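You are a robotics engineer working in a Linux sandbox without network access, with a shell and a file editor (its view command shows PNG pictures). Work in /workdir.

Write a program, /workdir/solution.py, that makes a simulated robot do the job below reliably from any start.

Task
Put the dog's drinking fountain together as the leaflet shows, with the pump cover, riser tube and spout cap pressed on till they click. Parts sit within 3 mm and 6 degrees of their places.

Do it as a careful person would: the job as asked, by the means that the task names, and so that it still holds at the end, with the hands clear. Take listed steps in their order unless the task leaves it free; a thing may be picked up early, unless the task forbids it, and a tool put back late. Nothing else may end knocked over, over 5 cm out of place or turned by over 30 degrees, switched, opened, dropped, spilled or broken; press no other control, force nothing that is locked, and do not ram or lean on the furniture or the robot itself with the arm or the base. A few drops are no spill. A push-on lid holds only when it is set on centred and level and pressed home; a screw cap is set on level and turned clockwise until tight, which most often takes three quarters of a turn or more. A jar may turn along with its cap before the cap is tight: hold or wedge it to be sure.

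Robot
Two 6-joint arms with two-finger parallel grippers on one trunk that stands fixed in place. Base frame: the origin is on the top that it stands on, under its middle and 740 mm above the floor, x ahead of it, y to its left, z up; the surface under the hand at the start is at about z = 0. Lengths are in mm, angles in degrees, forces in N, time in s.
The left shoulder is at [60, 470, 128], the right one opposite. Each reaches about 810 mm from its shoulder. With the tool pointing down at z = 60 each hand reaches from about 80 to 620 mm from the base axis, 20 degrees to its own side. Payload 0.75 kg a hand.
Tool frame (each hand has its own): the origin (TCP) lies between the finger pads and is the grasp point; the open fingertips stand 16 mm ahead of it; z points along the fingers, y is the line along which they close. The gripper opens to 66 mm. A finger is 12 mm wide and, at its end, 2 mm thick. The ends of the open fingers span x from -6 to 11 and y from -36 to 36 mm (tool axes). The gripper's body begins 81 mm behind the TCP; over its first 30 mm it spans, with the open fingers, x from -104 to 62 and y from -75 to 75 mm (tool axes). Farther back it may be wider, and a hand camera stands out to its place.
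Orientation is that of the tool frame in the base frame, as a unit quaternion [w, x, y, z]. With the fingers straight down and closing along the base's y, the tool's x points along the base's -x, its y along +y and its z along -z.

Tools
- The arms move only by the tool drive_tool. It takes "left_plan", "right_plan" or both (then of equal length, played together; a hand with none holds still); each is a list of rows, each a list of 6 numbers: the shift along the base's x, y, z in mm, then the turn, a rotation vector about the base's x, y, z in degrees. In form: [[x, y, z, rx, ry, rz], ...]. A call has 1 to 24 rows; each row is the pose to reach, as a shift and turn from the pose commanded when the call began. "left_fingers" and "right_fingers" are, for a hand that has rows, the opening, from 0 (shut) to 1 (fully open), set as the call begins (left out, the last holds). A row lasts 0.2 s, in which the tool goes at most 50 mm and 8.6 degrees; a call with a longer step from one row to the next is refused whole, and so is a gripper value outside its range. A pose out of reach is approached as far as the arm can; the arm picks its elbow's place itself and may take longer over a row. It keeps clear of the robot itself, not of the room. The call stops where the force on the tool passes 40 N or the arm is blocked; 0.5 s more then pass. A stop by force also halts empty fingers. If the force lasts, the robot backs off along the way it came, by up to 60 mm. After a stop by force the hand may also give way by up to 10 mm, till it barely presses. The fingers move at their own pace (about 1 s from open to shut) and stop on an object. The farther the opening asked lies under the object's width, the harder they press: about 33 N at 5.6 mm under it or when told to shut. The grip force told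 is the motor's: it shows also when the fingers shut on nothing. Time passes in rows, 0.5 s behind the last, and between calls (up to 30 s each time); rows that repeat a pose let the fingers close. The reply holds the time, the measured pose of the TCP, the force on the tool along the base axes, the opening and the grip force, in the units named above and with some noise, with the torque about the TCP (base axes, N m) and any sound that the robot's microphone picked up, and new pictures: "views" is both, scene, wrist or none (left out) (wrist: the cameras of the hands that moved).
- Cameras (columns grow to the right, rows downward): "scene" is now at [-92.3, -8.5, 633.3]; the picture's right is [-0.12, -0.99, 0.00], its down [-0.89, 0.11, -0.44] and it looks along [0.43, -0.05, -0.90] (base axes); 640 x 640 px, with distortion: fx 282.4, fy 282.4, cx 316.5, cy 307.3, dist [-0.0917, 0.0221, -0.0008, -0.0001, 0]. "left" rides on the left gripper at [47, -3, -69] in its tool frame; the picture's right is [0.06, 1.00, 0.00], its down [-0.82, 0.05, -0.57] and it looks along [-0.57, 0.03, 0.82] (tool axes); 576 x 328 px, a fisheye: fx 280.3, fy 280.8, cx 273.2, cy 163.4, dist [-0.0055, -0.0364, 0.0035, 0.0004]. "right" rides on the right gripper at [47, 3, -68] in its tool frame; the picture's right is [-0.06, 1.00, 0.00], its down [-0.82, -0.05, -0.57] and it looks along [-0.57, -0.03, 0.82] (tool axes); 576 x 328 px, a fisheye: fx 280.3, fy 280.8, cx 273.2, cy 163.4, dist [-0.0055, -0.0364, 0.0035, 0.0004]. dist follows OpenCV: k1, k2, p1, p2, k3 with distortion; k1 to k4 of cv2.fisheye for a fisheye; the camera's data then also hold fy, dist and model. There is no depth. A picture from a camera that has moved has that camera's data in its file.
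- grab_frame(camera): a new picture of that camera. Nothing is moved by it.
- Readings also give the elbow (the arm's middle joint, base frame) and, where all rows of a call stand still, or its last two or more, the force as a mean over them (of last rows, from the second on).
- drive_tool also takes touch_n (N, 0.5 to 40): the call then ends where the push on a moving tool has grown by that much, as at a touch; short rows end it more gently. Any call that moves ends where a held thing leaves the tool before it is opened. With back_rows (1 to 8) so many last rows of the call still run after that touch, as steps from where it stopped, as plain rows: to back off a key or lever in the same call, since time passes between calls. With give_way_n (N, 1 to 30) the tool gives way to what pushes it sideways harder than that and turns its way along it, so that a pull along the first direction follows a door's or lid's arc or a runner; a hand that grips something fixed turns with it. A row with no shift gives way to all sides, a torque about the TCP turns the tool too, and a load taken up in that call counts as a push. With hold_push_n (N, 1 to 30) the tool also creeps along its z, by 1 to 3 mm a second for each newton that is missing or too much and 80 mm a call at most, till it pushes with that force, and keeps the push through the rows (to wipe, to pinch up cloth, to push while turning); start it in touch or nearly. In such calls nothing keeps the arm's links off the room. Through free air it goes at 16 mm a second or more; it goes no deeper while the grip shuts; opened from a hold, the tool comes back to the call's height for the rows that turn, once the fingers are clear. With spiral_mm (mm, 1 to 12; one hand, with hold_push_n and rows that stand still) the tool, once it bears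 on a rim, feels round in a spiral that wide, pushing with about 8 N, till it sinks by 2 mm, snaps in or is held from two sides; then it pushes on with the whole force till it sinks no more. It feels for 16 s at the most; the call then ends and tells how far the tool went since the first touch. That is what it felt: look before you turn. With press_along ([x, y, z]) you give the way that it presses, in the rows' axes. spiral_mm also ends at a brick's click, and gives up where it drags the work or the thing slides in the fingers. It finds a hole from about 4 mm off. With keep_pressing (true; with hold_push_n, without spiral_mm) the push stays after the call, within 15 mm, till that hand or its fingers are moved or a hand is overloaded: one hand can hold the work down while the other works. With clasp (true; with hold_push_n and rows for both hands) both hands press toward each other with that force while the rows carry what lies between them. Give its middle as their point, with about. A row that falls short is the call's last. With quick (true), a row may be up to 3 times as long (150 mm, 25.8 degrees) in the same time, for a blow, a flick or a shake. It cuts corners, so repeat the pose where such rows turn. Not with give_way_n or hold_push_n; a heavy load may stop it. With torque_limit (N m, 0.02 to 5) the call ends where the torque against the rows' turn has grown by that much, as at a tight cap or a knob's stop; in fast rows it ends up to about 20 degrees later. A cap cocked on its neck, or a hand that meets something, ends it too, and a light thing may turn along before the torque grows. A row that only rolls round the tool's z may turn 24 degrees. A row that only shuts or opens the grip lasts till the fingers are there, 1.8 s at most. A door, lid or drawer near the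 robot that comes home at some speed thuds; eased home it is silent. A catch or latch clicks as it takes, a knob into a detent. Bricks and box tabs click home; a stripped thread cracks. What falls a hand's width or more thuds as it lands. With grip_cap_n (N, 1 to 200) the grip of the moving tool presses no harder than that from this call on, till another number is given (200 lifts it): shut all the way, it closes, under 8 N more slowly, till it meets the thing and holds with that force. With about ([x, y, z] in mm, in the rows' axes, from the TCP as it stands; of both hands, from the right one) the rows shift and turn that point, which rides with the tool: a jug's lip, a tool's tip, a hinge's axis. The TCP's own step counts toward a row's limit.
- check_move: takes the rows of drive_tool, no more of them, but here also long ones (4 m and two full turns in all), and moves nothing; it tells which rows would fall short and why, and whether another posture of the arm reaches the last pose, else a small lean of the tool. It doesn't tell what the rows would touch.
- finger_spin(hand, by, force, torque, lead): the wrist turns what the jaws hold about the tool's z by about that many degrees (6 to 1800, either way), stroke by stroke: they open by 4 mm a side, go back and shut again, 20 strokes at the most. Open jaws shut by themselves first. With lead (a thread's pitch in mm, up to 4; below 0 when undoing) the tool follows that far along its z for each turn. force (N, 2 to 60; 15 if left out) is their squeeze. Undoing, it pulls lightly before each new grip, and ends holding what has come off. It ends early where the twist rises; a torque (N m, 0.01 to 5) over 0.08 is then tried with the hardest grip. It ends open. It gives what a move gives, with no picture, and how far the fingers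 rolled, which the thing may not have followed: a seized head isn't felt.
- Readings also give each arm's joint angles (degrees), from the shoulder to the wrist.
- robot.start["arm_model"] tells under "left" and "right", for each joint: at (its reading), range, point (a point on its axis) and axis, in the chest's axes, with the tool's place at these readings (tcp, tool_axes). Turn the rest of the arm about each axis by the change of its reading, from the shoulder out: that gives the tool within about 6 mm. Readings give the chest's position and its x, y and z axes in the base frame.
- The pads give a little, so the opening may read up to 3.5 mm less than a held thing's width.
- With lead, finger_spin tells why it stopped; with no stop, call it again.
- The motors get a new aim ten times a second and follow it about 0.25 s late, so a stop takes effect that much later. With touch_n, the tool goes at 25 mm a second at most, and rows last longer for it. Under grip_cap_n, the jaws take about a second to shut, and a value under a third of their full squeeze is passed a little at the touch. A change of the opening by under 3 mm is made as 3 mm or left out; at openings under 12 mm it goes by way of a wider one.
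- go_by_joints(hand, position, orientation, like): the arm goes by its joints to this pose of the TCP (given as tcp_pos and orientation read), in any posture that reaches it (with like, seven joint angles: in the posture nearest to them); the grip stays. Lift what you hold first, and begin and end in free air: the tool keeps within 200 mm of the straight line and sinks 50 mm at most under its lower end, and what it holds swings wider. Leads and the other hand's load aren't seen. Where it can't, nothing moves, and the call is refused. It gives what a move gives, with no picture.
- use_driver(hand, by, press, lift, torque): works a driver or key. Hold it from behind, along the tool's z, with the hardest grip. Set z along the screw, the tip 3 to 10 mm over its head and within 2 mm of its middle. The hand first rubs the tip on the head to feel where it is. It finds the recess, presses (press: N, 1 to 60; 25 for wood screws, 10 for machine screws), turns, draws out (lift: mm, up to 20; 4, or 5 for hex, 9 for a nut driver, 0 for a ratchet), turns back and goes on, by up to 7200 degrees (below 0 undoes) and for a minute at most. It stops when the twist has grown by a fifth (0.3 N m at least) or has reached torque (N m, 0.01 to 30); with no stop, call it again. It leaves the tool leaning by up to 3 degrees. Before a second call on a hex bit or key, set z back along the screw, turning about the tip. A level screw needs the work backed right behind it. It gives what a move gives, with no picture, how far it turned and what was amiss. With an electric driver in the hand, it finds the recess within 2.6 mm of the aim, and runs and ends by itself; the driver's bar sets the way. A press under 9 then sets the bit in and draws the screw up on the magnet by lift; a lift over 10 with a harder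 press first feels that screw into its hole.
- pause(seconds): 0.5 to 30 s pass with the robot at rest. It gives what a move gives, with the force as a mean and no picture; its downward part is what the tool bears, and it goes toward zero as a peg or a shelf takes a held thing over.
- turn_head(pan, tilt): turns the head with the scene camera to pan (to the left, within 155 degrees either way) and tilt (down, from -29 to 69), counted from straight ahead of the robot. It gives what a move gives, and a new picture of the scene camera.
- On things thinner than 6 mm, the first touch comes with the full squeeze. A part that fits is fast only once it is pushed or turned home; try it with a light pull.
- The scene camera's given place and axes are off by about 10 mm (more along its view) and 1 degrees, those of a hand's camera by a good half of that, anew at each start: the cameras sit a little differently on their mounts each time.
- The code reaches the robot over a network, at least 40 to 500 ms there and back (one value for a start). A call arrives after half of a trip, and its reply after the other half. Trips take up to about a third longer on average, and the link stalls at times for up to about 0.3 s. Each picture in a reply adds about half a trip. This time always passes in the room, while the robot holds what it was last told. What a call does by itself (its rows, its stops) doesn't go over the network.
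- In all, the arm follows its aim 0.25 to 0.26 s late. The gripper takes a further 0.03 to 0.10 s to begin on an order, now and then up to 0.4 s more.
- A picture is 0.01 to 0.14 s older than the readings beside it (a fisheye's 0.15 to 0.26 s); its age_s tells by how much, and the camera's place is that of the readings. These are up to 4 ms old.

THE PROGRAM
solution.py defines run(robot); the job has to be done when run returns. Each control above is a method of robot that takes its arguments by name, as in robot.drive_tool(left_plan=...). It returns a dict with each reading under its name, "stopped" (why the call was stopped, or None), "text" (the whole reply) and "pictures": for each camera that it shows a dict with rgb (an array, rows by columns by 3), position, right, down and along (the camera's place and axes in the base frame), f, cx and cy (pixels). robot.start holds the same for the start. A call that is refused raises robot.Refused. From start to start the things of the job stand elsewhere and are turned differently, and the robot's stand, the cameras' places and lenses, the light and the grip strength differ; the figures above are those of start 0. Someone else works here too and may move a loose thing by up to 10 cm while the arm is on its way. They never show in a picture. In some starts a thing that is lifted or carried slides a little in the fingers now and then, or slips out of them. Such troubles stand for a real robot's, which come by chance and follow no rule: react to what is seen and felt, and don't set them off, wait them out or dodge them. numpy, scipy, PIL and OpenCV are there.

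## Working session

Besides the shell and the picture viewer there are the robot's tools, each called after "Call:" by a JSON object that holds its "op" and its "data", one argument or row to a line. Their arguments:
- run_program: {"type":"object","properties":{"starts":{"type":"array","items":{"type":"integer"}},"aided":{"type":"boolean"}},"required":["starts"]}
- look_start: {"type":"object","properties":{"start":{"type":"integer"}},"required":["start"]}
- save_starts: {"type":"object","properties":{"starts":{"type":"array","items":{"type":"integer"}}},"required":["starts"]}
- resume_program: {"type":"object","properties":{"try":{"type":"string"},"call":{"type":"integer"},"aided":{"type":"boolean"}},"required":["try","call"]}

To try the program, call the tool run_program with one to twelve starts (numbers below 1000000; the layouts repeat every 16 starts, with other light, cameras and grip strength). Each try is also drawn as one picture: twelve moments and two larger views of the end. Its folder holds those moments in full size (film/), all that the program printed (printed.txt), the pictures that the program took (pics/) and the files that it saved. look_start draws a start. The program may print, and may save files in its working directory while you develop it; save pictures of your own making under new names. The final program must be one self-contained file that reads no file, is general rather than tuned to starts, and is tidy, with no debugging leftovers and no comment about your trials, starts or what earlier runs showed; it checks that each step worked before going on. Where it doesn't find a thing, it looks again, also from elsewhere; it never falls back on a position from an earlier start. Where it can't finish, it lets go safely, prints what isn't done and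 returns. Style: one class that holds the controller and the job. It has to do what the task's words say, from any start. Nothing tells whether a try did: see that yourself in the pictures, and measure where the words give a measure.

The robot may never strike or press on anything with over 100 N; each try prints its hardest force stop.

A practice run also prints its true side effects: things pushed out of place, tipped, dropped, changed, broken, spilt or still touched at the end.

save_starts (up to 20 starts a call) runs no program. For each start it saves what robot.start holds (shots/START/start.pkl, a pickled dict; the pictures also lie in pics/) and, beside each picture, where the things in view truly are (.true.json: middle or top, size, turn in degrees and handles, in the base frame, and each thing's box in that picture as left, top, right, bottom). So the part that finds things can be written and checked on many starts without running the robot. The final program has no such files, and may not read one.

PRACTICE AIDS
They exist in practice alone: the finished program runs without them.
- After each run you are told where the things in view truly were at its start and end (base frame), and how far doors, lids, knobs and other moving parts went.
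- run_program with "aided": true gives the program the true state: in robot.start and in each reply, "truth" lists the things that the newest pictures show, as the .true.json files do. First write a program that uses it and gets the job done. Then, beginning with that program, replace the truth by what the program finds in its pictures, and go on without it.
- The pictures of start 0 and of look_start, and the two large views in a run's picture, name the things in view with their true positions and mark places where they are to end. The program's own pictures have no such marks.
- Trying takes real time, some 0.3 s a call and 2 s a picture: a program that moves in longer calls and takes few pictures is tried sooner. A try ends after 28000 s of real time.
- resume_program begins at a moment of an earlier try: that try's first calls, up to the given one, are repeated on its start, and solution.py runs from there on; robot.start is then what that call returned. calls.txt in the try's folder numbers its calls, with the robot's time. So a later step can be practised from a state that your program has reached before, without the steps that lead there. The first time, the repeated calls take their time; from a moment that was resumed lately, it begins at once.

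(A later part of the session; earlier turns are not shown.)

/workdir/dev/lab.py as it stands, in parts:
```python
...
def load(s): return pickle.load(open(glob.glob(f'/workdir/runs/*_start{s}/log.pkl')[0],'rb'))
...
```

```bash
cd /workdir; cut -c1-230 runs/017_start79/mylog.txt | head -120
```

```text
[29] state 29 pump
[29] plan pump right tilts 10.0 10.0 yaws 55 60 roll 0.0 cost 2.12 
[30] route gap 28.9 corners 3 [array([ 251.6, -461.7,  230. ]), array([ 131. , -394.8,  238.3]), array([248.8, 101.1,  94.9])]
[44] grip [-1.7  1.  -2.3] 39.1
[59] aimed [-0.5 -0.2 11.1] true [ 0.   0.  12.3  0. ] Fz 2.2 true-est [0.3 0.1 0.7]
[62] down [-0.4  0.5  5.4] true [0.  0.  5.3 1. ] Fz 17.2
[62] rests [-0.4  0.5  5.4] true [0.  0.  5.3 1. ] Fz 17.2
[66] placed pump [-0.7 -0.5  0.2] lean 0.54 sup 0.76 col 0.94 true [0.  0.  0.3 0. ]
[66] state 66 impeller
[66] plan impeller left tilts 0.0 0.0 yaws 285 290 roll 0.0 cost 2.52 relay [216.  80.   0.] lean 0
[82] grip [-1.2 -1.  -1.7] 22.6
[97] plan impeller right tilts 0.0 0.0 yaws 325 60 roll 0.0 cost 2.55 
[101] route gap 37.76 corners 3 [array([ 247.9, -472.1,  230. ]), array([184.4,  50.4, 166. ]), array([217.8,  79.4,  84.6])]
[116] grip [0.8 0.8 0.6] 22.3
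[118] load sup 0.66 chi 7.38 SLID [ 2.7 -0.4  3.9] [-8.6  0.2]
[118] route gap 28.57 corners 3 [array([218.7,  79.8,  85.1]), array([208.1,  13.2, 179.8]), array([287. , -80.6, 230. ])]
[124] load sup 0.54 chi 12.78  [ 1.  -0.1  1.1] [-0.3 -0. ]
[127] load sup 0.59 chi 11.58  [0.9 0.2 0.9] [-0.3 -0. ]
[132] aimed [-0.5 -0.2 19.9] true [ 0.   0.  19.3  1. ] Fz 3.2 true-est [ 0.4  0.2 -0.6]
[139] down [-0.1  0.5  1.5] true [0.  0.  1.3 0. ] Fz 14.5
[139] rests [-0.1  0.5  1.5] true [0.  0.  1.3 0. ] Fz 14.5
[143] placed impeller [0.8 1.8 6.3] lean 10.1 sup 0.71 col 0.98 true [-1.   0.   0.3  0. ]
[153] tips [ 0.1 -0.3  0.7] 7.4
[156] placed impeller [0.1 0.3 7.5] lean 5.35 sup 0.74 col 0.96 true [-1.   0.   0.3  0. ]
[156] state 156 pump cover
[156] plan pump cover right tilts 10.0 10.0 yaws 175 60 roll 0.0 cost 8.33 
[173] grip [ 1.7 -0.7 -0.8] 38.8
[188] aimed [-0.5  0.2  7.5] true [0.  1.  7.3 0. ] Fz 3.8 true-est [ 0.1  0.6 -0.5]
[192] down [0.5 1.8 2. ] true [1.  2.  1.3 2. ] Fz 12.6
[193] press 8.0 [-0.4 -1.6 -0.5] [-0. -0. -0.] [1.5, 1.3, 10.5]
[194] press 12.0 [-0.6 -1.8 -0.6] [-0.1 -0.1 -0.1] [1.1, 0.0, 16.0]
[195]   !! drive_tool {'heard': 'snap'}
[195] press 16.0 [-0.7 -1.8 -1.5] [-0.5  0.1 -0.3] [-1.4, -4.2, 20.3]
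[196] rests [-0.5 -0.1  0.5] true [0.  0.  0.3 0. ] Fz 2.5
[200] placed pump cover [-0.1 -0.   1.4] lean 0.22 sup 0.81 col 0.9 true [0.  0.  0.3 0. ]
[200] state 200 foam sleeve
[200] plan foam sleeve left tilts 15.0 15.0 yaws 315 290 roll 0.0 cost 6.05 
[207] observe foam sleeve UNSEEN
[207] MISHAP the foam sleeve is not where it was
[225] inspect [410.7 132.9   0. ] foam sleeve NONE true [338.3 179.1  -0.    0. ] []
[239] inspect [340. 180.   0.] foam sleeve mid [334.1 180.2  15. ] lean 0.0 head 0.0 true [338.3 179.1  -0.    0. ] [((20.9), 0, 0), ((16.8), 180, 0)]
[239] plan foam sleeve left tilts 15.0 15.0 yaws 315 290 roll 0.0 cost 6.05 
[254] grip [-0.8 -0.5 -0.6] 56.7
[255]   !! drive_tool {'stopped': 'stopped in row 1 (left hand): the held thing left the tool; the commanded pose is now the measured one', 'stopped in row 1 (left hand)': 'the held thing left the tool; the commanded pose is now t
[264] load sup 0.8 chi 7.35  [ 0.7 -0.   0.6] [-0.8  0.2]
[272] aimed [-0.4  0.2 50.2] true [ 0. -1. 48.  0.] Fz 1.8 true-est [ 0.4 -1.5 -2.5]
[277] down [ 0.2 -1.4 38. ] true [ 0. -2. 31. 10.] Fz 10.7
[277] rests [ 0.2 -1.4 38. ] true [ 0. -2. 31. 10.] Fz 10.7
[281] placed foam sleeve UNSEEN col 0.57 true [ 0. -1. 30.  8.]
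[287] tips [-1.  -1.2 21.6] 7.6
[289] MISHAP the foam sleeve does not sit in its place
[305] inspect [284.3 -86.1   5.7] foam sleeve mid [284.3 -86.   31. ] lean 0.0 head 0.0 true [284.4 -85.   16.    0. ] [((18.4), 0, 0), ((1.9), 90, 105)]
[305] plan foam sleeve right tilts 0.0 0.0 yaws 60 60 roll 0.0 cost 0.0 
[317]   !! drive_tool {'stopped': 'stopped in row 2 (right hand): the held thing left the tool; the commanded pose is now the measured one', 'stopped in row 2 (right hand)': 'the held thing left the tool; the commanded pose is now
[317] grip [-1.8  0.7 -1.6] 54.9
[319] load sup 0.78 chi 6.81  [ 0.6 -0.   0.5] [-1. -0.]
[322] load unseen (np.float64(0.27790432801822323), np.float64(0.2826086956521739))
[322] MISHAP the foam sleeve slipped out of the fingers
[336] inspect [286.8 -84.5   5.7] foam sleeve mid [304.3 -65.4  34.8] lean 86.71 head 30.62 true [299.4 -77.1  30.   51. ] [((4.6), 90, 30), ((4.1), 90, -150)]
[336] plan foam sleeve right tilts 5.0 0.0 yaws 31 90 roll 0.0 cost 22.34 relay [  40. -271.   29.] lean 90
[342] observe foam sleeve UNSEEN
[342] MISHAP the foam sleeve is not where it was
[355] inspect [291.4 -73.    5.7] foam sleeve mid [300.  -66.7  20.5] lean 177.42 head 23.63 true [298.4 -83.1  32.   45. ] [((4.0), 180, 0), ((3.2), 90, 30)]
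[355] plan foam sleeve right tilts 15.0 15.0 yaws 65 95 roll 0.0 cost 103.84 relay [  40. -256.   30.] lean 180
[360] observe foam sleeve UNSEEN
[360] MISHAP the foam sleeve is not where it was
[373] inspect [299.4 -67.    5.7] foam sleeve NONE true [297.4 -84.1  33.   43. ] []
[383] inspect [284.4 -86.1   5.7] foam sleeve NONE true [297.4 -84.1  33.   43. ] []
[440] inspect [284.4 -86.1   5.7] foam sleeve mid [310.6 -78.6  34.7] lean 96.29 head 80.12 true [297.4 -84.1  33.   43. ] [((3.5), 90, 75), ((3.4), 90, -75), ((2.2), 90, 120)]
[440] MISHAP the foam sleeve cannot be reached
[453] inspect [308.  -93.2   5.7] foam sleeve mid [292.2 -63.3  34.8] lean 100.08 head 62.91 true [297.4 -84.1  33.   43. ] [((3.3), 90, 60)]
[453] plan foam sleeve right tilts 0.0 10.0 yaws 63 90 roll 0.0 cost 21.63 relay [  40. -271.   29.] lean 90
[459] observe foam sleeve UNSEEN
[459] MISHAP the foam sleeve is not where it was
[472] inspect [285.5 -76.4   5.7] foam sleeve mid [310.5 -79.8  34.6] lean 85.93 head 121.09 true [298.4 -83.1  31.   46. ] [((6.0), 90, 120)]
[472] MISHAP the foam sleeve cannot be reached
[485] inspect [318.3 -92.6   5.7] foam sleeve NONE true [298.4 -83.1  31.   46. ] []
[495] inspect [284.4 -86.1   5.7] foam sleeve mid [311.5 -76.4  34.7] lean 86.98 head -162.93 true [298.4 -83.1  31.   46. ] [((2.6), 90, -165)]
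[495] plan foam sleeve right tilts 5.0 10.0 yaws 17 60 roll 0.0 cost 22.5 relay [  63.5 -195.    29. ] lean 90
[501] observe foam sleeve UNSEEN
[501] MISHAP the foam sleeve is not where it was
[513] inspect [325.8 -72.    5.7] foam sleeve NONE true [297.4 -94.1  37.   46. ] []
[523] inspect [284.4 -86.1   5.7] foam sleeve mid [312.6 -93.8  34.6] lean 85.16 head -25.1 true [297.4 -94.1  37.   46. ] [((5.2), 90, -30), ((5.1), 90, 150), ((4.2), 90, -15), ((4.2), 90, -105), ((4.1), 90, 165)]
[523] plan foam sleeve right tilts 10.0 5.0 yaws -25 90 roll 0.0 cost 22.94 relay [  40. -271.   29.] lean 90
[528] observe foam sleeve 0.41 [-1.2 -0.3  3.6]
[532] observe foam sleeve UNSEEN
[532] MISHAP the foam sleeve is not where it was
[546] inspect [299.3 -88.5   5.7] foam sleeve mid [ 286.7 -118.9   34.7] lean 87.13 head 89.64 true [ 288.4 -111.1   31.    55. ] [((3.5), 90, 90), ((3.4), 90, -90), ((2.5), 90, 0)]
[546] plan foam sleeve right tilts -10.0 -15.0 yaws 90 90 roll 0.0 cost 23.99 relay [  40. -287.   29.] lean 90
[551] observe foam sleeve UNSEEN
[551] MISHAP the foam sleeve is not where it was
[565] inspect [ 286.6 -133.9    5.7] foam sleeve mid [ 287.2 -118.6   34.6] lean 96.24 head 85.58 true [ 288.5 -112.1   29.    59. ] [((3.2), 90, 90)]
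[565] plan foam sleeve right tilts -10.0 -5.0 yaws 86 90 roll 0.0 cost 23.29 relay [  40. -287.   29.] lean 90
[571] observe foam sleeve UNSEEN
[571] MISHAP the foam sleeve is not where it was
[585] inspect [ 286.1 -133.4    5.7] foam sleeve mid [ 315.3 -145.4   34.8] lean 94.61 head -169.71 true [ 287.5 -114.1   28.    62. ] [((4.0), 90, -165), ((3.4), 90, 75), ((2.6), 90, -105)]
[585] MISHAP the foam sleeve cannot be reached
[598] inspect [ 330.  -142.7    5.7] foam sleeve NONE true [ 287.5 -114.1   28.    62. ] []
[608] inspect [284.5 -86.1   5.7] foam sleeve NONE true [ 287.5 -114.1   28.    62. ] []
[665] inspect [284.5 -86.1   5.7] foam sleeve mid [ 281.8 -112.5   34.7] lean 91.46 head -167.99 true [ 287.5 -114.1   28.    62. ] [((4.5), 90, -165)]
[665] MISHAP the foam sleeve cannot be reached
[678] inspect [ 296.4 -109.4    5.7] foam sleeve NONE true [ 287.5 -114.1   28.    62. ] []
[687] inspect [284.5 -86.1   5.7] foam sleeve NONE true [ 287.5 -114.1   28.    62. ] []
[743] inspect [284.5 -86.1   5.7] foam sleeve NONE true [ 287.5 -114.1   28.    62. ] []
[743] MISHAP the foam sleeve is nowhere to be seen
[756] inspect [ 296.4 -109.4    5.7] foam sleeve mid [ 279.  -109.7   34.8] lean 87.33 head 14.89 true [ 287.5 -114.1   28.    62. ] [((5.2), 90, 15), ((4.6), 90, -165)]
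[756] MISHAP the foam sleeve cannot be reached
[769] inspect [ 264.5 -113.5    5.7] foam sleeve NONE true [ 287.5 -114.1   28.    62. ] []
[779] inspect [284.5 -86.1   5.7] foam sleeve mid [ 292.5 -125.8   34.7] lean 94.12 head 102.41 true [ 287.5 -114.1   28.    62. ] [((5.8), 90, 105)]
[779] plan foam sleeve right tilts -10.0 -5.0 yaws 102 90 roll 0.0 cost 23.72 relay [  40. -287.   29.] lean 90
[785] observe foam sleeve UNSEEN
[785] MISHAP the foam sleeve is not where it was
[799] inspect [ 295.7 -140.4    5.7] foam sleeve NONE true [ 288.5 -113.1   28.    62. ] []
[809] inspect [284.5 -86.1   5.7] foam sleeve NONE true [ 288.5 -113.1   28.    62. ] []
[865] inspect [284.5 -86.1   5.7] foam sleeve mid [ 294.5 -118.    34.8] lean 85.71 head -77.34 true [ 288.5 -113.1   28.    62. ] [((5.3), 90, -75), ((4.4), 90, 105), ((3.2), 90, 0)]
[865] plan foam sleeve right tilts -10.0 -5.0 yaws 103 60 roll 0.0 cost 23.64 relay [  63.5 -195.    29. ] lean 90
[870] observe foam sleeve UNSEEN
[870] MISHAP the foam sleeve is not where it was
[883] inspect [ 291.2 -103.4    5.7] foam sleeve NONE true [ 290.5 -113.1   29.    62. ] []
[891] inspect [284.5 -86.1   5.7] foam sleeve NONE true [ 290.5 -113.1   29.    62. ] []
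```

View /workdir/runs/017_start79/film.png

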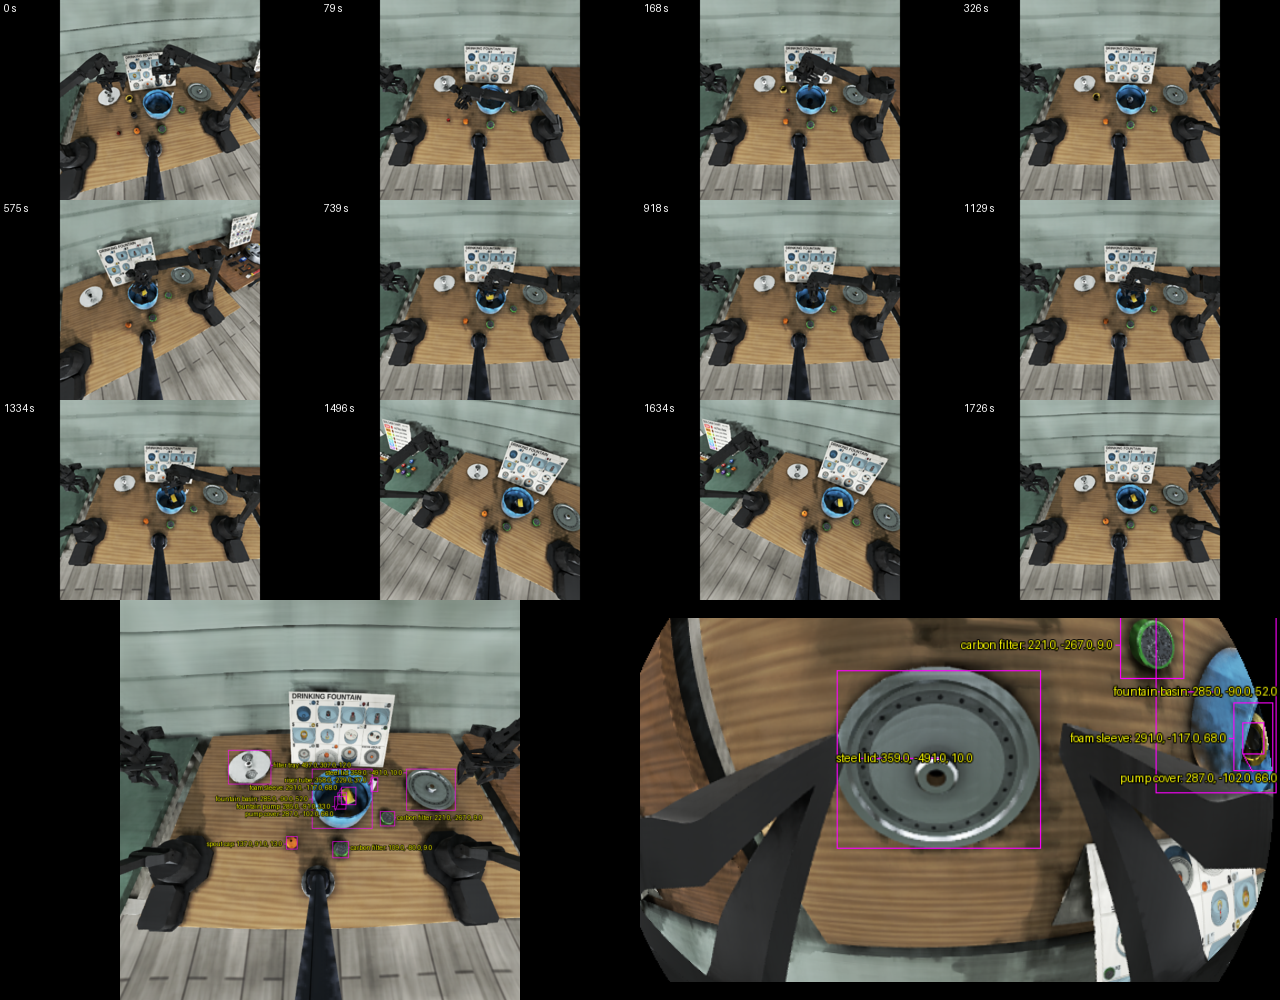

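```bash
cd /workdir; python3 - <<'E'
import pickle,numpy as np
np.set_printoptions(suppress=True, precision=1, linewidth=220)
st=pickle.load(open('runs/017_start79/steps.pkl','rb')); start,calls=pickle.load(open('runs/017_start79/log.pkl','rb'))
by={s[0]:s for s in st if s[1] in('left','right')}
for n in list(range(263,292))+list(range(314,325)):
    name,kw,r=calls[n-1]
    t=[(x['name'][-6:],x['centre'][:2],x['foot_top_z'],x['tilt']) for x in r.get('truth') or [] if any(k in x['name'] for k in('foam','fountain pump','cover'))]
    h='left' if 'left_plan' in kw else 'right'
    print(n,h,by[n][2:] if n in by else '',r[h+'_opening'],r[h+'_force'],t)
E
```

```text
263 left  55.8 [10.4, -24.6, 3.4] [('n pump', [285.0, -90.0], [7.0, 51.0], 0), ('sleeve', [287.0, -91.0], [93.0, 123.0], 0), (' cover', [285.0, -90.0], [47.0, 79.0], 0)]
264 left  55.8 [9.9, -23.1, 2.1] [('n pump', [285.0, -90.0], [7.0, 51.0], 0), ('sleeve', [286.0, -91.0], [93.0, 123.0], 0), (' cover', [285.0, -90.0], [47.0, 79.0], 0)]
265 left  55.8 [2.0, -5.7, 5.3] [('n pump', [285.0, -90.0], [7.0, 51.0], 0), ('sleeve', [285.0, -91.0], [82.0, 112.0], 0), (' cover', [285.0, -90.0], [47.0, 79.0], 0)]
266 left (array([-0.2,  0.6, 62.7]), 3.4, np.float64(5.0)) 55.8 [2.8, -7.1, 3.4] [('n pump', [285.0, -90.0], [7.0, 51.0], 0), ('sleeve', [285.0, -91.0], [76.0, 107.0], 0), (' cover', [285.0, -90.0], [47.0, 79.0], 0)]
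267 left (array([-0.2, -0.2, 58.5]), 4.0, np.float64(5.0)) 55.8 [2.4, -5.4, 4.0] [('n pump', [285.0, -90.0], [7.0, 51.0], 0), ('sleeve', [285.0, -92.0], [72.0, 102.0], 0), (' cover', [285.0, -90.0], [47.0, 79.0], 0)]
268 left (array([-0.6,  0.6, 52.9]), 3.7, np.float64(4.236672045187214)) 55.8 [1.9, -6.8, 3.7] [('n pump', [285.0, -90.0], [7.0, 51.0], 0), ('sleeve', [285.0, -91.0], [67.0, 97.0], 0), (' cover', [285.0, -90.0], [47.0, 79.0], 0)]
269 left (array([-0.6,  0.6, 52.7]), 0.8, np.float64(1.5)) 55.8 [-2.3, 6.3, 0.8] [('n pump', [285.0, -90.0], [7.0, 51.0], 0), ('sleeve', [285.0, -91.0], [66.0, 97.0], 0), (' cover', [285.0, -90.0], [47.0, 79.0], 0)]
270 left (array([-0.5,  0.3, 50.6]), -0.6, 0.5) 55.8 [-4.1, 10.9, -0.6] [('n pump', [285.0, -90.0], [7.0, 51.0], 0), ('sleeve', [285.0, -91.0], [64.0, 95.0], 0), (' cover', [285.0, -90.0], [47.0, 79.0], 0)]
271 left (array([-0.5,  0.3, 50.5]), 0.0, 0.5) 55.8 [-3.9, 11.1, 0.0] [('n pump', [285.0, -90.0], [7.0, 51.0], 0), ('sleeve', [285.0, -91.0], [64.0, 95.0], 0), (' cover', [285.0, -90.0], [47.0, 79.0], 0)]
272 left (array([-0.4,  0.2, 50.2]), 1.8, 0.5) 55.8 [-3.6, 9.0, 1.8] [('n pump', [285.0, -90.0], [7.0, 51.0], 0), ('sleeve', [285.0, -91.0], [64.0, 94.0], 0), (' cover', [285.0, -90.0], [47.0, 79.0], 0)]
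273 left (array([ 0.4, -1.6, 47.6]), 4.3, np.float64(5.0)) 55.8 [0.0, -2.6, 4.3] [('n pump', [285.0, -90.0], [7.0, 51.0], 0), ('sleeve', [286.0, -92.0], [56.0, 95.0], 9), (' cover', [285.0, -90.0], [47.0, 79.0], 0)]
274 left (array([ 0.2, -0.6, 41.9]), 3.8, np.float64(5.0)) 56.1 [3.0, -7.7, 3.8] [('n pump', [285.0, -90.0], [7.0, 51.0], 0), ('sleeve', [286.0, -92.0], [49.0, 90.0], 10), (' cover', [285.0, -90.0], [47.0, 79.0], 0)]
275 left (array([ 0.6, -1.3, 38.8]), 2.0, np.float64(4.49963541169016)) 56.7 [-2.4, 5.8, 2.0] [('n pump', [285.0, -90.0], [7.0, 51.0], 0), ('sleeve', [286.0, -92.0], [47.0, 88.0], 10), (' cover', [285.0, -90.0], [47.0, 79.0], 0)]
276 left (array([ 0.2, -1.3, 38.1]), 10.3, np.float64(2.4766305887014903)) 56.4 [4.8, -13.5, 10.3] [('n pump', [285.0, -90.0], [7.0, 51.0], 0), ('sleeve', [285.0, -92.0], [47.0, 88.0], 10), (' cover', [285.0, -90.0], [47.0, 79.0], 0)]
277 left (array([ 0.2, -1.4, 38. ]), 10.7, np.float64(2.0207585742637533)) 56.7 [4.7, -13.4, 10.7] [('n pump', [285.0, -90.0], [7.0, 51.0], 0), ('sleeve', [285.0, -92.0], [47.0, 87.0], 10), (' cover', [285.0, -90.0], [47.0, 79.0], 0)]
278 left  56.4 [6.3, -17.7, 5.1] [('n pump', [285.0, -90.0], [7.0, 51.0], 1), ('sleeve', [286.0, -92.0], [46.0, 87.0], 10), (' cover', [285.0, -90.0], [47.0, 80.0], 1)]
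279 left  66.0 [6.9, -15.1, 1.2] [('n pump', [285.0, -90.0], [7.0, 51.0], 0), ('sleeve', [285.0, -91.0], [46.0, 85.0], 8), (' cover', [285.0, -90.0], [47.0, 79.0], 0)]
280 left  66.0 [0.6, -2.3, -2.6] [('n pump', [285.0, -90.0], [7.0, 51.0], 0), ('sleeve', [285.0, -91.0], [46.0, 85.0], 8), (' cover', [285.0, -90.0], [47.0, 79.0], 0)]
281 left  66.0 [1.1, -3.5, -3.4] [('n pump', [285.0, -90.0], [7.0, 51.0], 0), ('sleeve', [285.0, -91.0], [46.0, 85.0], 8), (' cover', [285.0, -90.0], [47.0, 79.0], 0)]
282 left  66.0 [9.2, -21.7, 2.4] [('n pump', [285.0, -90.0], [7.0, 51.0], 0), ('sleeve', [285.0, -91.0], [46.0, 85.0], 8), (' cover', [285.0, -90.0], [47.0, 79.0], 0)]
283 left  66.0 [8.0, -22.4, 1.8] [('n pump', [285.0, -90.0], [7.0, 51.0], 0), ('sleeve', [285.0, -91.0], [46.0, 85.0], 8), (' cover', [285.0, -90.0], [47.0, 79.0], 0)]
284 left  54.6 [4.3, -10.5, 0.4] [('n pump', [285.0, -90.0], [7.0, 52.0], 1), ('sleeve', [285.0, -91.0], [47.0, 84.0], 7), (' cover', [285.0, -90.0], [47.0, 80.0], 1)]
285 left (array([-1.1,  0.6, 23.4]), 5.7, np.float64(5.0)) 54.2 [7.0, -16.3, 5.7] [('n pump', [285.0, -90.0], [7.0, 52.0], 1), ('sleeve', [285.0, -92.0], [47.0, 84.0], 7), (' cover', [285.0, -91.0], [47.0, 80.0], 1)]
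286 left (array([-0.8, -0.6, 22.1]), 3.3, np.float64(5.0)) 54.2 [2.7, -7.1, 3.3] [('n pump', [285.0, -91.0], [7.0, 52.0], 2), ('sleeve', [285.0, -93.0], [46.0, 83.0], 6), (' cover', [285.0, -92.0], [47.0, 81.0], 2)]
287 left (array([-1. , -1.2, 21.6]), 7.6, np.float64(5.0)) 54.2 [2.4, -5.1, 7.6] [('n pump', [285.0, -91.0], [7.0, 53.0], 3), ('sleeve', [285.0, -93.0], [46.0, 82.0], 6), (' cover', [285.0, -93.0], [47.0, 81.0], 3)]
288 left  54.6 [-6.9, 15.5, -4.1] [('n pump', [285.0, -90.0], [11.0, 56.0], 2), ('sleeve', [284.0, -91.0], [50.0, 86.0], 6), (' cover', [284.0, -91.0], [51.0, 84.0], 2)]
289 left  66.0 [-6.8, 17.5, -2.3] [('n pump', [285.0, -90.0], [7.0, 51.0], 0), ('sleeve', [285.0, -89.0], [16.0, 46.0], 0), (' cover', [285.0, -90.0], [47.0, 79.0], 0)]
290 left  66.0 [-2.3, 6.8, -1.9] [('n pump', [285.0, -90.0], [7.0, 51.0], 0), ('sleeve', [285.0, -89.0], [16.0, 46.0], 0), (' cover', [285.0, -90.0], [47.0, 79.0], 0)]
291 left  66.0 [-8.1, 20.5, -5.8] [('n pump', [285.0, -90.0], [7.0, 51.0], 0), ('sleeve', [285.0, -89.0], [16.0, 46.0], 0), (' cover', [285.0, -90.0], [47.0, 79.0], 0)]
314 right (array([-0.5, -2. ,  8.5]), 3.8, np.float64(4.638146527928353)) 65.7 [0.5, 2.3, 3.8] [('n pump', [285.0, -90.0], [7.0, 51.0], 0), ('sleeve', [285.0, -89.0], [16.0, 46.0], 0), (' cover', [285.0, -90.0], [47.0, 79.0], 0)]
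315 right  65.7 [0.9, 1.1, 4.2] [('n pump', [285.0, -90.0], [7.0, 51.0], 0), ('sleeve', [285.0, -89.0], [16.0, 46.0], 0), (' cover', [285.0, -90.0], [47.0, 79.0], 0)]
316 right (array([-0.1, -1.9, -1.2]), 3.8, np.float64(5.0)) 65.7 [0.9, 1.3, 3.8] [('n pump', [285.0, -90.0], [7.0, 51.0], 0), ('sleeve', [285.0, -89.0], [16.0, 46.0], 0), (' cover', [285.0, -90.0], [47.0, 79.0], 0)]
317 right  54.9 [-3.1, -4.1, -2.2] [('n pump', [286.0, -90.0], [7.0, 51.0], 0), ('sleeve', [286.0, -90.0], [16.0, 46.0], 0), (' cover', [286.0, -90.0], [47.0, 79.0], 0)]
318 right  54.9 [0.4, 0.8, -7.4] [('n pump', [285.0, -90.0], [17.0, 61.0], 0), ('sleeve', [285.0, -90.0], [36.0, 67.0], 1), (' cover', [285.0, -90.0], [57.0, 89.0], 0)]
319 right  54.6 [2.4, 2.8, -7.3] [('n pump', [285.0, -90.0], [10.0, 54.0], 0), ('sleeve', [285.0, -90.0], [36.0, 67.0], 1), (' cover', [285.0, -90.0], [50.0, 82.0], 0)]
320 right  55.8 [-0.4, 0.3, -5.1] [('n pump', [285.0, -90.0], [7.0, 51.0], 0), ('sleeve', [300.0, -81.0], [30.0, 110.0], 51), (' cover', [285.0, -90.0], [47.0, 79.0], 0)]
321 right  55.8 [5.9, 10.3, 1.9] [('n pump', [285.0, -90.0], [7.0, 51.0], 0), ('sleeve', [300.0, -81.0], [30.0, 110.0], 51), (' cover', [285.0, -90.0], [47.0, 79.0], 0)]
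322 right  55.8 [7.2, 9.4, 1.6] [('n pump', [285.0, -90.0], [7.0, 51.0], 0), ('sleeve', [300.0, -81.0], [30.0, 110.0], 51), (' cover', [285.0, -90.0], [47.0, 79.0], 0)]
323 right  55.8 [2.0, 1.5, 0.5] [('n pump', [285.0, -90.0], [7.0, 51.0], 0), ('sleeve', [300.0, -81.0], [30.0, 110.0], 51), (' cover', [285.0, -90.0], [47.0, 79.0], 0)]
324 right  55.8 [0.2, 0.2, -5.1] [('n pump', [285.0, -90.0], [7.0, 51.0], 0), ('sleeve', [300.0, -81.0], [30.0, 110.0], 51), (' cover', [285.0, -90.0], [47.0, 79.0], 0)]
```

```bash
cd /workdir; cut -c1-250 runs/017_start76/mylog.txt | head -150
```

```text
[29] state 29 pump
[29] plan pump left tilts 0.0 0.0 yaws 295 280 roll 0.0 cost 0.0 relay [136.  80.   0.] lean 0
[40] grip [-1.1  0.3 -2.9] 38.8
[58] plan pump right tilts 0.0 0.0 yaws 80 55 roll 0.0 cost 0.0 
[75] grip [ 0.6 -0.5 -1. ] 38.8
[79]   !! drive_tool {'stopped': 'stopped in row 10 (right hand): the held thing left the tool; the commanded pose is now the measured one', 'heard': 'thud', 'stopped in row 10 (right hand)': 'the held thing left the tool; the commanded pose is now t
[79] MISHAP the pump slipped out of the fingers
[92] inspect [355.4 -55.4   5.7] pump NONE true [128.4  83.6  -4.  141. ] []
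[106] inspect [140.  80.   0.] pump NONE true [128.4  83.6  -4.  141. ] []
[118] inspect [656. 616.   0.] pump NONE true [128.4  83.6  -4.  141. ] []
[129] inspect [  80. -600.    0.] pump NONE true [128.4  83.6  -4.  141. ] []
[186] inspect [ 64. 616.   0.] pump NONE true [128.4  83.6  -4.  141. ] []
[199] inspect [355.4 -55.4   5.7] pump NONE true [128.4  83.6  -4.  141. ] []
[199] MISHAP the pump is nowhere to be seen
[212] inspect [355.4 -55.4   5.7] pump NONE true [128.4  83.6  -4.  141. ] []
[226] inspect [140.  76.   0.] pump NONE true [128.4  83.6  -4.  141. ] []
[237] inspect [520. 616.   0.] pump NONE true [128.4  83.6  -4.  141. ] []
[245] inspect [648. 616.   0.] pump NONE true [128.4  83.6  -4.  141. ] []
[297] inspect [  84. -600.    0.] pump NONE true [128.4  83.6  -4.  141. ] []
[310] inspect [ 64. 616.   0.] pump NONE true [128.4  83.6  -4.  141. ] []
[322] inspect [355.4 -55.4   5.7] pump NONE true [128.4  83.6  -4.  141. ] []
[322] MISHAP the pump is nowhere to be seen
[335] inspect [355.4 -55.3   5.7] pump mid [354.6 -57.8  26.2] lean 175.31 head 59.86 true [128.4  83.7  -4.  141. ] [((7.4), 180, 0)]
[335] plan pump right tilts 0.0 0.0 yaws 55 95 roll 0.0 cost 100.0 relay [  40. -256.   44.] lean 180
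[340] observe pump 0.55 [ 0.6  1.7 -6.6]
[344] observe pump UNSEEN
[344] MISHAP the pump is not where it was
[357] inspect [353.1 -59.1   5.7] pump NONE true [128.4  83.7  -4.  141. ] []
[367] inspect [355.4 -55.3   5.7] pump mid [356.3 -59.9  26.3] lean 174.76 head 147.16 true [128.4  83.7  -4.  141. ] [((5.8), 180, 0)]
[367] plan pump right tilts 0.0 0.0 yaws 55 95 roll 0.0 cost 100.0 relay [  40. -256.   44.] lean 180
[372] observe pump UNSEEN
[372] MISHAP the pump is not where it was
[385] inspect [358.  -61.    5.7] pump NONE true [128.5  83.7  -4.  141. ] []
[393] inspect [355.5 -55.3   5.7] pump mid [355.3 -60.7  27.2] lean 178.85 head -156.96 true [128.5  83.7  -4.  141. ] [((5.0), 180, 0)]
[393] plan pump right tilts 0.0 0.0 yaws 55 95 roll 0.0 cost 100.0 relay [  40. -256.   44.] lean 180
[402] observe pump UNSEEN
[402] MISHAP the pump is not where it was
[414] inspect [355.5 -60.4   5.7] pump NONE true [128.5  83.7  -4.  141. ] []
[423] inspect [355.5 -55.3   5.7] pump mid [354.2 -57.6  26.7] lean 174.42 head 52.16 true [128.5  83.7  -4.  141. ] [((6.4), 180, 0)]
[423] plan pump right tilts 0.0 0.0 yaws 55 95 roll 0.0 cost 100.0 relay [  40. -256.   44.] lean 180
[428] observe pump 0.59 [ 1.2  2.1 -5.8]
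[433] observe pump UNSEEN
[433] MISHAP the pump is not where it was
[446] inspect [352.9 -58.5   5.7] pump mid [352.9 -54.7  26.5] lean 174.95 head 13.02 true [128.5  83.7  -4.  141. ] [((5.0), 180, 0), ((3.8), 90, 0)]
[446] plan pump right tilts 0.0 0.0 yaws 55 95 roll 0.0 cost 100.0 relay [  40. -256.   44.] lean 180
[451] observe pump 0.55 [ 1.8 -0.8 -5.6]
[460] grip [-2.2 -0.1 -4.7] 0.0
[461] MISHAP the pump is not between the fingers
[474] inspect [351.6 -58.1   5.7] pump NONE true [128.5  83.7  -4.  141. ] []
[482] inspect [355.5 -55.3   5.7] pump NONE true [128.5  83.7  -4.  141. ] []
[496] inspect [140.  80.   0.] pump NONE true [128.5  83.7  -4.  141. ] []
[504] inspect [692. 616.   0.] pump NONE true [128.5  83.7  -4.  141. ] []
[512] inspect [648. 616.   0.] pump NONE true [128.5  83.7  -4.  141. ] []
[565] inspect [  84. -600.    0.] pump NONE true [128.5  83.7  -4.  141. ] []
[576] inspect [355.5 -55.3   5.7] pump NONE true [128.5  83.7  -4.  141. ] []
[576] MISHAP the pump is nowhere to be seen
[589] inspect [351.6 -58.1   5.7] pump NONE true [128.5  83.7  -4.  141. ] []
[599] inspect [355.5 -55.3   5.7] pump NONE true [128.5  83.7  -4.  141. ] []
[611] inspect [140.  80.   0.] pump NONE true [128.5  83.7  -4.  141. ] []
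[621] inspect [560. 616.   0.] pump NONE true [128.5  83.7  -4.  141. ] []
[630] inspect [648. 616.   0.] pump NONE true [128.5  83.7  -4.  141. ] []
[682] inspect [  88. -604.    0.] pump NONE true [128.5  83.7  -4.  141. ] []
[695] inspect [ 64. 616.   0.] pump NONE true [128.5  83.7  -4.  141. ] []
[709] inspect [355.5 -55.3   5.7] pump NONE true [128.5  83.7  -4.  141. ] []
[709] MISHAP the pump is nowhere to be seen
[722] inspect [351.6 -58.1   5.7] pump NONE true [128.5  83.7  -4.  141. ] []
[732] inspect [355.5 -55.3   5.7] pump NONE true [128.5  83.7  -4.  141. ] []
[744] inspect [648. 616.   0.] pump NONE true [128.5  83.7  -4.  141. ] []
[756] inspect [140.  80.   0.] pump NONE true [128.5  83.7  -4.  141. ] []
[768] inspect [556. 616.   0.] pump NONE true [128.5  83.7  -4.  141. ] []
[820] inspect [  84. -600.    0.] pump NONE true [128.5  83.7  -4.  141. ] []
[831] inspect [355.5 -55.3   5.7] pump mid [355.4 -58.2  25.4] lean 176.36 head -170.81 true [128.5  83.7  -4.  141. ] [((5.7), 180, 0)]
[831] plan pump right tilts 0.0 0.0 yaws 55 95 roll 0.0 cost 100.0 relay [  40. -256.   44.] lean 180
[836] observe pump 0.51 [-2.   1.8 -2.6]
[841] observe pump UNSEEN
[841] MISHAP the pump is not where it was
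[854] inspect [354.2 -56.9   5.7] pump mid [354.4 -57.6  26.8] lean 179.46 head 116.43 true [128.6  83.7  -4.  141. ] [((4.9), 180, 0)]
[854] plan pump right tilts 0.0 0.0 yaws 55 95 roll 0.0 cost 100.0 relay [  40. -256.   44.] lean 180
[859] observe pump 0.54 [ 0.4  2.2 -5.9]
[864] observe pump UNSEEN
[864] MISHAP the pump is not where it was
[877] inspect [353.9 -56.8   5.7] pump mid [355.  -58.1  26.9] lean 174.25 head 46.01 true [128.6  83.7  -4.  141. ] [((6.9), 180, 0)]
[877] plan pump right tilts 0.0 0.0 yaws 55 95 roll 0.0 cost 100.0 relay [  40. -256.   44.] lean 180
[882] observe pump 0.51 [ -0.6   0.5 -11.4]
[890] grip [-2.6  1.9 -4. ] 0.0
[891] MISHAP the pump is not between the fingers
[904] inspect [352.6 -59.8   5.7] pump NONE true [128.6  83.7  -4.  141. ] []
[913] inspect [355.6 -55.3   5.7] pump NONE true [128.6  83.7  -4.  141. ] []
[927] inspect [136.  80.   0.] pump NONE true [128.6  83.7  -4.  141. ] []
[938] inspect [652. 616.   0.] pump NONE true [128.6  83.7  -4.  141. ] []
[950] inspect [  88. -596.    0.] pump NONE true [128.6  83.7  -4.  141. ] []
[1005] inspect [ 60. 616.   0.] pump NONE true [128.6  83.7  -4.  141. ] []
[1017] inspect [355.6 -55.3   5.7] pump NONE true [128.6  83.7  -4.  141. ] []
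[1017] MISHAP the pump is nowhere to be seen
[1030] inspect [352.6 -59.8   5.7] pump mid [354.5 -58.1  25.6] lean 175.01 head 84.61 true [128.6  83.7  -4.  141. ] [((4.8), 180, 0)]
[1030] plan pump right tilts 0.0 0.0 yaws 55 95 roll 0.0 cost 100.0 relay [  40. -256.   44.] lean 180
[1039] observe pump UNSEEN
[1039] MISHAP the pump is not where it was
[1051] inspect [356.1 -59.5   5.7] pump NONE true [128.5  83.8  -4.  141. ] []
[1060] inspect [355.5 -55.2   5.7] pump NONE true [128.5  83.8  -4.  141. ] []
[1074] inspect [136.  80.   0.] pump mid [135.   81.8  21.3] lean 165.4 head 27.39 true [128.5  83.8  -4.  141. ] [((6.8), 180, 0)]
[1074] plan pump left tilts 50.0 -40.0 yaws 310 330 roll 0.0 cost 29.62 relay [122.2 101.5  20. ] lean 90
[1083] observe pump 0.53 [-8.8  3.   0.6]
[1088] observe pump 0.62 [-5.8  6.4  2.8]
[1091] grip [-3.4 -0.6 -1.9] 39.8
[1093] load sup 0.77 chi 22.42 SLID [ 2.  -1.3 -2.1] [-3.7  3.2]
[1093] route gap -27.87 corners 2 [array([124.8,  91.3, 284. ]), array([112.4, 107.8,  68.7])]
[1093] MISHAP the left hand has no clear way
[1094] load sup 0.93 chi 44.68 SLID [ 2.4 -2.1 -1.8] [-4.6  4.5]
[1103] load sup 0.88 chi 42.11 SLID [ 2.4 -2.  -1.8] [-4.7  4.4]
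[1109] load sup 0.87 chi 13.94 SLID [ 2.2 -1.  -1. ] [-4.8  2.5]
[1128] inspect [134.4  79.    0. ] pump mid [133.4  80.1  21.5] lean 178.46 head -32.59 true [133.6  78.8  -0.  180. ] [((13.3), 180, 0)]
[1128] plan pump left tilts 50.0 -40.0 yaws 310 330 roll 0.0 cost 29.62 relay [122.2 101.5  20. ] lean 90
[1143] grip [-3.7 -2.5 -2.2] 39.2
[1167] inspect [120.9 103.3   0. ] pump mid [103.  116.2  19.6] lean 89.48 head 151.33 true [102.6 114.8  -3.   90. ] [((22.9), 90, 165), ((22.8), 90, 150), ((19.7), 90, 135), ((9.3), 180, 0), ((7.1), 90, -15)]
[1167] plan pump left tilts 50.0 -40.0 yaws 331 235 roll 0.0 cost 8.72 relay [184.  80.   0.] lean 0
[1178] grip [-1.8 -1.9 -1.9] 38.8
[1180] load sup 0.86 chi 2.44 SLID [ 3.1  0.  -0.9] [-4.6  0.1]
[1180] route gap 23.97 corners 3 [array([ 99. , 120.1, 230. ]), array([293.1, 116.5, 254.2]), array([179.8,  74.1, 199.6])]
[1186] load sup 0.8 chi 2.5 SLID [ 3.1 -0.  -0.9] [-4.6  0.1]
[1195] plan pump right tilts 0.0 0.0 yaws 75 55 roll 0.0 cost 0.0 
[1216] grip [-0.6  0.  -0.3] 38.8
[1218] route gap 34.97 corners 3 [array([183.6,  84.3,  92.1]), array([255.2,  -0.4, 207. ]), array([356.7, -53.5, 227.1])]
[1232] aimed [-0.9 -2.   8.8] true [ 0.  -1.   7.3  0. ] Fz -0.9 true-est [ 0.8  1.2 -1.5]
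[1237] down [-0.2 -0.9  1.7] true [0.  0.  0.3 1. ] Fz 14.1
[1237] rests [-0.2 -0.9  1.7] true [0.  0.  0.3 1. ] Fz 14.1
[1241] placed pump [-0.3 -0.6  0.9] lean 0.39 sup 0.63 col 0.83 true [0.  0.  0.3 0. ]
[1241] state 1241 impeller
[1241] plan impeller left tilts 0.0 0.0 yaws 295 280 roll 0.0 cost 0.0 relay [136.  64.   0.] lean 0
[1248] observe impeller UNSEEN
[1248] MISHAP the impeller is not where it was
[1267] inspect [173.7 215.8   0. ] impeller NONE true [235.8 223.1  -0.    0. ] []
[1280] inspect [236. 224.   0.] impeller mid [236.9 222.6  16. ] lean 0.0 head 0.0 true [235.8 223.1  -0.    0. ] [((11.1), 0, 0), ((6.1), 74, 150), ((5.7), 74, 180), ((5.7), 74, 165), ((5.6), 180, 0)]
[1280] plan impeller left tilts 0.0 0.0 yaws 305 280 roll 0.0 cost 0.0 relay [136.  64.   0.] lean 0
[1291] grip [-0.7  1.   0.2] 22.4
[1297] load sup 0.55 chi 6.07  [ 0.7 -0.1  0.9] [-0.3  0. ]
[1305] plan impeller right tilts 0.0 0.0 yaws 80 55 roll 0.0 cost 0.0 
[1323] grip [-0.4  1.2  0. ] 22.4
[1338] aimed [ 0.2 -0.5 20.5] true [ 1.   0.  20.3  0. ] Fz 4.0 true-est [0.9 1.1 0.2]
[1345] down [-0.1 -0.6  1.9] true [1.  1.  2.3 0. ] Fz 10.7
[1345] rests [-0.1 -0.6  1.9] true [1.  1.  2.3 0. ] Fz 10.7
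[1349] placed impeller [-0.   1.2  5.4] lean 9.89 sup 0.64 col 0.92 true [0.  0.  0.3 0. ]
[1362] tips [-0.  -0.   1.4] 13.0
[1365] placed impeller [-0.3  0.9  8.8] lean 10.06 sup 0.68 col 0.88 true [0.  0.  0.3 0. ]
[1365] state 1365 pump cover
[1365] plan pump cover right tilts 0.0 0.0 yaws 130 55 roll 0.0 cost 0.63 
[1380] grip [-0.7  0.3  0.1] 38.8
[1395] aimed [-0.1  0.1  6. ] true [1.  1.  5.3 0. ] Fz 3.6 true-est [ 1.   1.  -1.1]
[1398] down [-0.1 -0.1  2.4] true [1.  1.  1.3 1. ] Fz 10.8
[1399] press 8.0 [-0.4 -0.4 -0.3] [ 0.2 -0.1 -0. ] [5.2, 7.2, 12.1]
```

```bash
cd /workdir; grep -n -B4 -A8 "slipped" runs/017_start78/mylog.txt | cut -c1-230; python3 - <<'E'
import pickle,numpy as np
def show(run,lo,hi,key):
    start,calls=pickle.load(open(f'runs/{run}/log.pkl','rb'))
    for n in range(lo,hi):
        name,kw,r=calls[n-1]; h='left' if 'left_plan' in kw else 'right'
        print(n,name,r['time_s'],h,len(kw.get(h+'_plan',[])),r[h+'_tcp_pos'],r[h+'_opening'],r.get('heard'),[(x['centre'][:2],x['foot_top_z'],x['tilt']) for x in r.get('truth') or [] if key in x['name']])
show('017_start76',74,93,'fountain pump')
E
```

```text
52-[282] state 282 filter tray
53-[282] plan filter tray left tilts 25.0 25.0 yaws 320 295 roll 0.0 cost 4.17 
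54-[297] grip [-0.7 -0.4 -0.7] 30.9
55-[301]   !! drive_tool {'stopped': 'stopped in row 8 (left hand): the held thing left the tool; the commanded pose is now the measured one', 'heard': 'thud', 'stopped in row 8 (left hand)': 'the held thing left the tool; the com
56:[301] MISHAP the filter tray slipped out of the fingers
57-[318] inspect [342.6 172.4   0. ] filter tray mid [335.6 195.6  12. ] lean 0.0 head 0.0 true [336.7 194.9  -0.    0. ] [((25.9), 0, 0)]
58-[318] plan filter tray left tilts 25.0 25.0 yaws 315 295 roll 0.0 cost 4.17 
59-[331] grip [-0.2  0.8 -1.3] 30.9
60-[343] aimed [-0.4  0.1 66.9] true [ 0. -1. 67.  0.] Fz 3.6 true-est [ 0.3 -0.5 -0.6]
61-[361] down [ 0.  -0.4 -0. ] true [ 0. -1.  0.  0.] Fz -0.9
62-[361] rests [ 0.  -0.4 -0. ] true [ 0. -1.  0.  0.] Fz -0.9
63-[365] placed filter tray [-1.2  0.9  1.6] lean 0.73 sup 0.83 col 0.45 true [0. 0. 0. 0.]
64-[365] state 365 carbon filter
--
80-[442] state 442 steel lid
81-[442] plan steel lid right tilts 0.0 0.0 yaws 5 55 roll 0.0 cost 0.0 
82-[456] grip [0.7 0.2 0.6] 41.1
83-[459]   !! drive_tool {'stopped': 'stopped in row 6 (right hand): the held thing left the tool; the commanded pose is now the measured one', 'heard': 'thud', 'stopped in row 6 (right hand)': 'the held thing left the tool; the c
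84:[459] MISHAP the steel lid slipped out of the fingers
85-[472] inspect [ 315.2 -458.6    0. ] steel lid mid [ 315.5 -458.3   10.2] lean 0.0 head 0.0 true [ 315.5 -458.2   -0.     0. ] [((41.3), 0, 0)]
86-[472] plan steel lid right tilts 0.0 0.0 yaws 5 55 roll 0.0 cost 0.0 
87-[483] grip [-2.7 -1.  -0.7] 41.1
88-[490] load sup 0.88 chi 1.11 SLID [-0.3  0.  -5.2] [-0.1 -0.1]
89-[498] aimed [ 0.9 -0.  39.5] true [ 2.   1.  37.7  0. ] Fz 2.1 true-est [ 1.   1.2 -2.4]
90-[510] down [ 0.  -0.4  1. ] true [ 1.   1.  -0.3  0. ] Fz 9.4
91-[510] rests [ 0.  -0.4  1. ] true [ 1.   1.  -0.3  0. ] Fz 9.4
92-[514] placed steel lid [-0.1 -0.4  1.2] lean 0.33 sup 0.85 col 1.0 true [ 1.   0.  -0.3  0. ]
74 drive_tool 140.5 right 1 [134.4, 85.9, 37.2] 66.0 None [([135.0, 77.0], [0.0, 44.0], 0)]
75 drive_tool 142.7 right 5 [134.2, 85.6, 35.2] 38.8 None [([135.0, 77.0], [0.0, 44.0], 0)]
76 drive_tool 144.5 right 5 [133.6, 84.8, 53.7] 38.8 None [([134.0, 76.0], [18.0, 63.0], 1)]
77 drive_tool 145.5 right 1 [133.6, 85.0, 54.2] 38.8 None [([134.0, 76.0], [19.0, 63.0], 1)]
78 drive_tool 147.4 right 4 [134.0, 88.2, 120.8] 38.8 None [([135.0, 79.0], [86.0, 130.0], 0)]
79 drive_tool 150.5 right 16 [290.0, 15.6, 170.6] 0.0 thud [([128.0, 83.0], [-4.0, 57.0], 141)]
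80 drive_tool 151.7 right 2 [290.0, 15.6, 170.6] 0.0 None [([128.0, 83.0], [-4.0, 57.0], 141)]
81 drive_tool 152.9 right 2 [290.0, 15.5, 175.0] 0.0 None [([128.0, 83.0], [-4.0, 57.0], 141)]
82 drive_tool 155.5 right 5 [290.0, 15.5, 174.8] 66.0 None [([128.0, 83.0], [-4.0, 57.0], 141)]
83 drive_tool 157.6 right 6 [348.5, -69.5, 234.7] 66.0 None [([128.0, 83.0], [-4.0, 57.0], 141)]
84 drive_tool 158.7 right 2 [343.5, -76.1, 234.2] 66.0 None [([128.0, 83.0], [-4.0, 57.0], 141)]
85 drive_tool 159.7 right 1 [343.5, -76.2, 234.2] 66.0 None [([128.0, 83.0], [-4.0, 57.0], 141)]
86 drive_tool 162.6 right 8 [343.3, -65.7, 137.6] 66.0 None [([128.0, 83.0], [-4.0, 57.0], 141)]
87 drive_tool 163.8 right 2 [345.8, -60.8, 122.1] 66.0 None [([128.0, 83.0], [-4.0, 57.0], 141)]
88 drive_tool 164.8 right 1 [345.9, -60.6, 122.2] 66.0 None [([128.0, 83.0], [-4.0, 57.0], 141)]
89 drive_tool 166.1 right 2 [346.7, -59.3, 133.9] 66.0 None [([128.0, 83.0], [-4.0, 57.0], 141)]
90 drive_tool 169.3 right 12 [344.9, -92.1, 138.0] 66.0 None [([128.0, 83.0], [-4.0, 57.0], 141)]
91 drive_tool 170.5 right 2 [347.0, -93.1, 120.2] 66.0 None [([128.0, 83.0], [-4.0, 57.0], 141)]
92 drive_tool 171.5 right 1 [347.1, -93.2, 119.7] 66.0 None [([128.0, 83.0], [-4.0, 57.0], 141)]
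```

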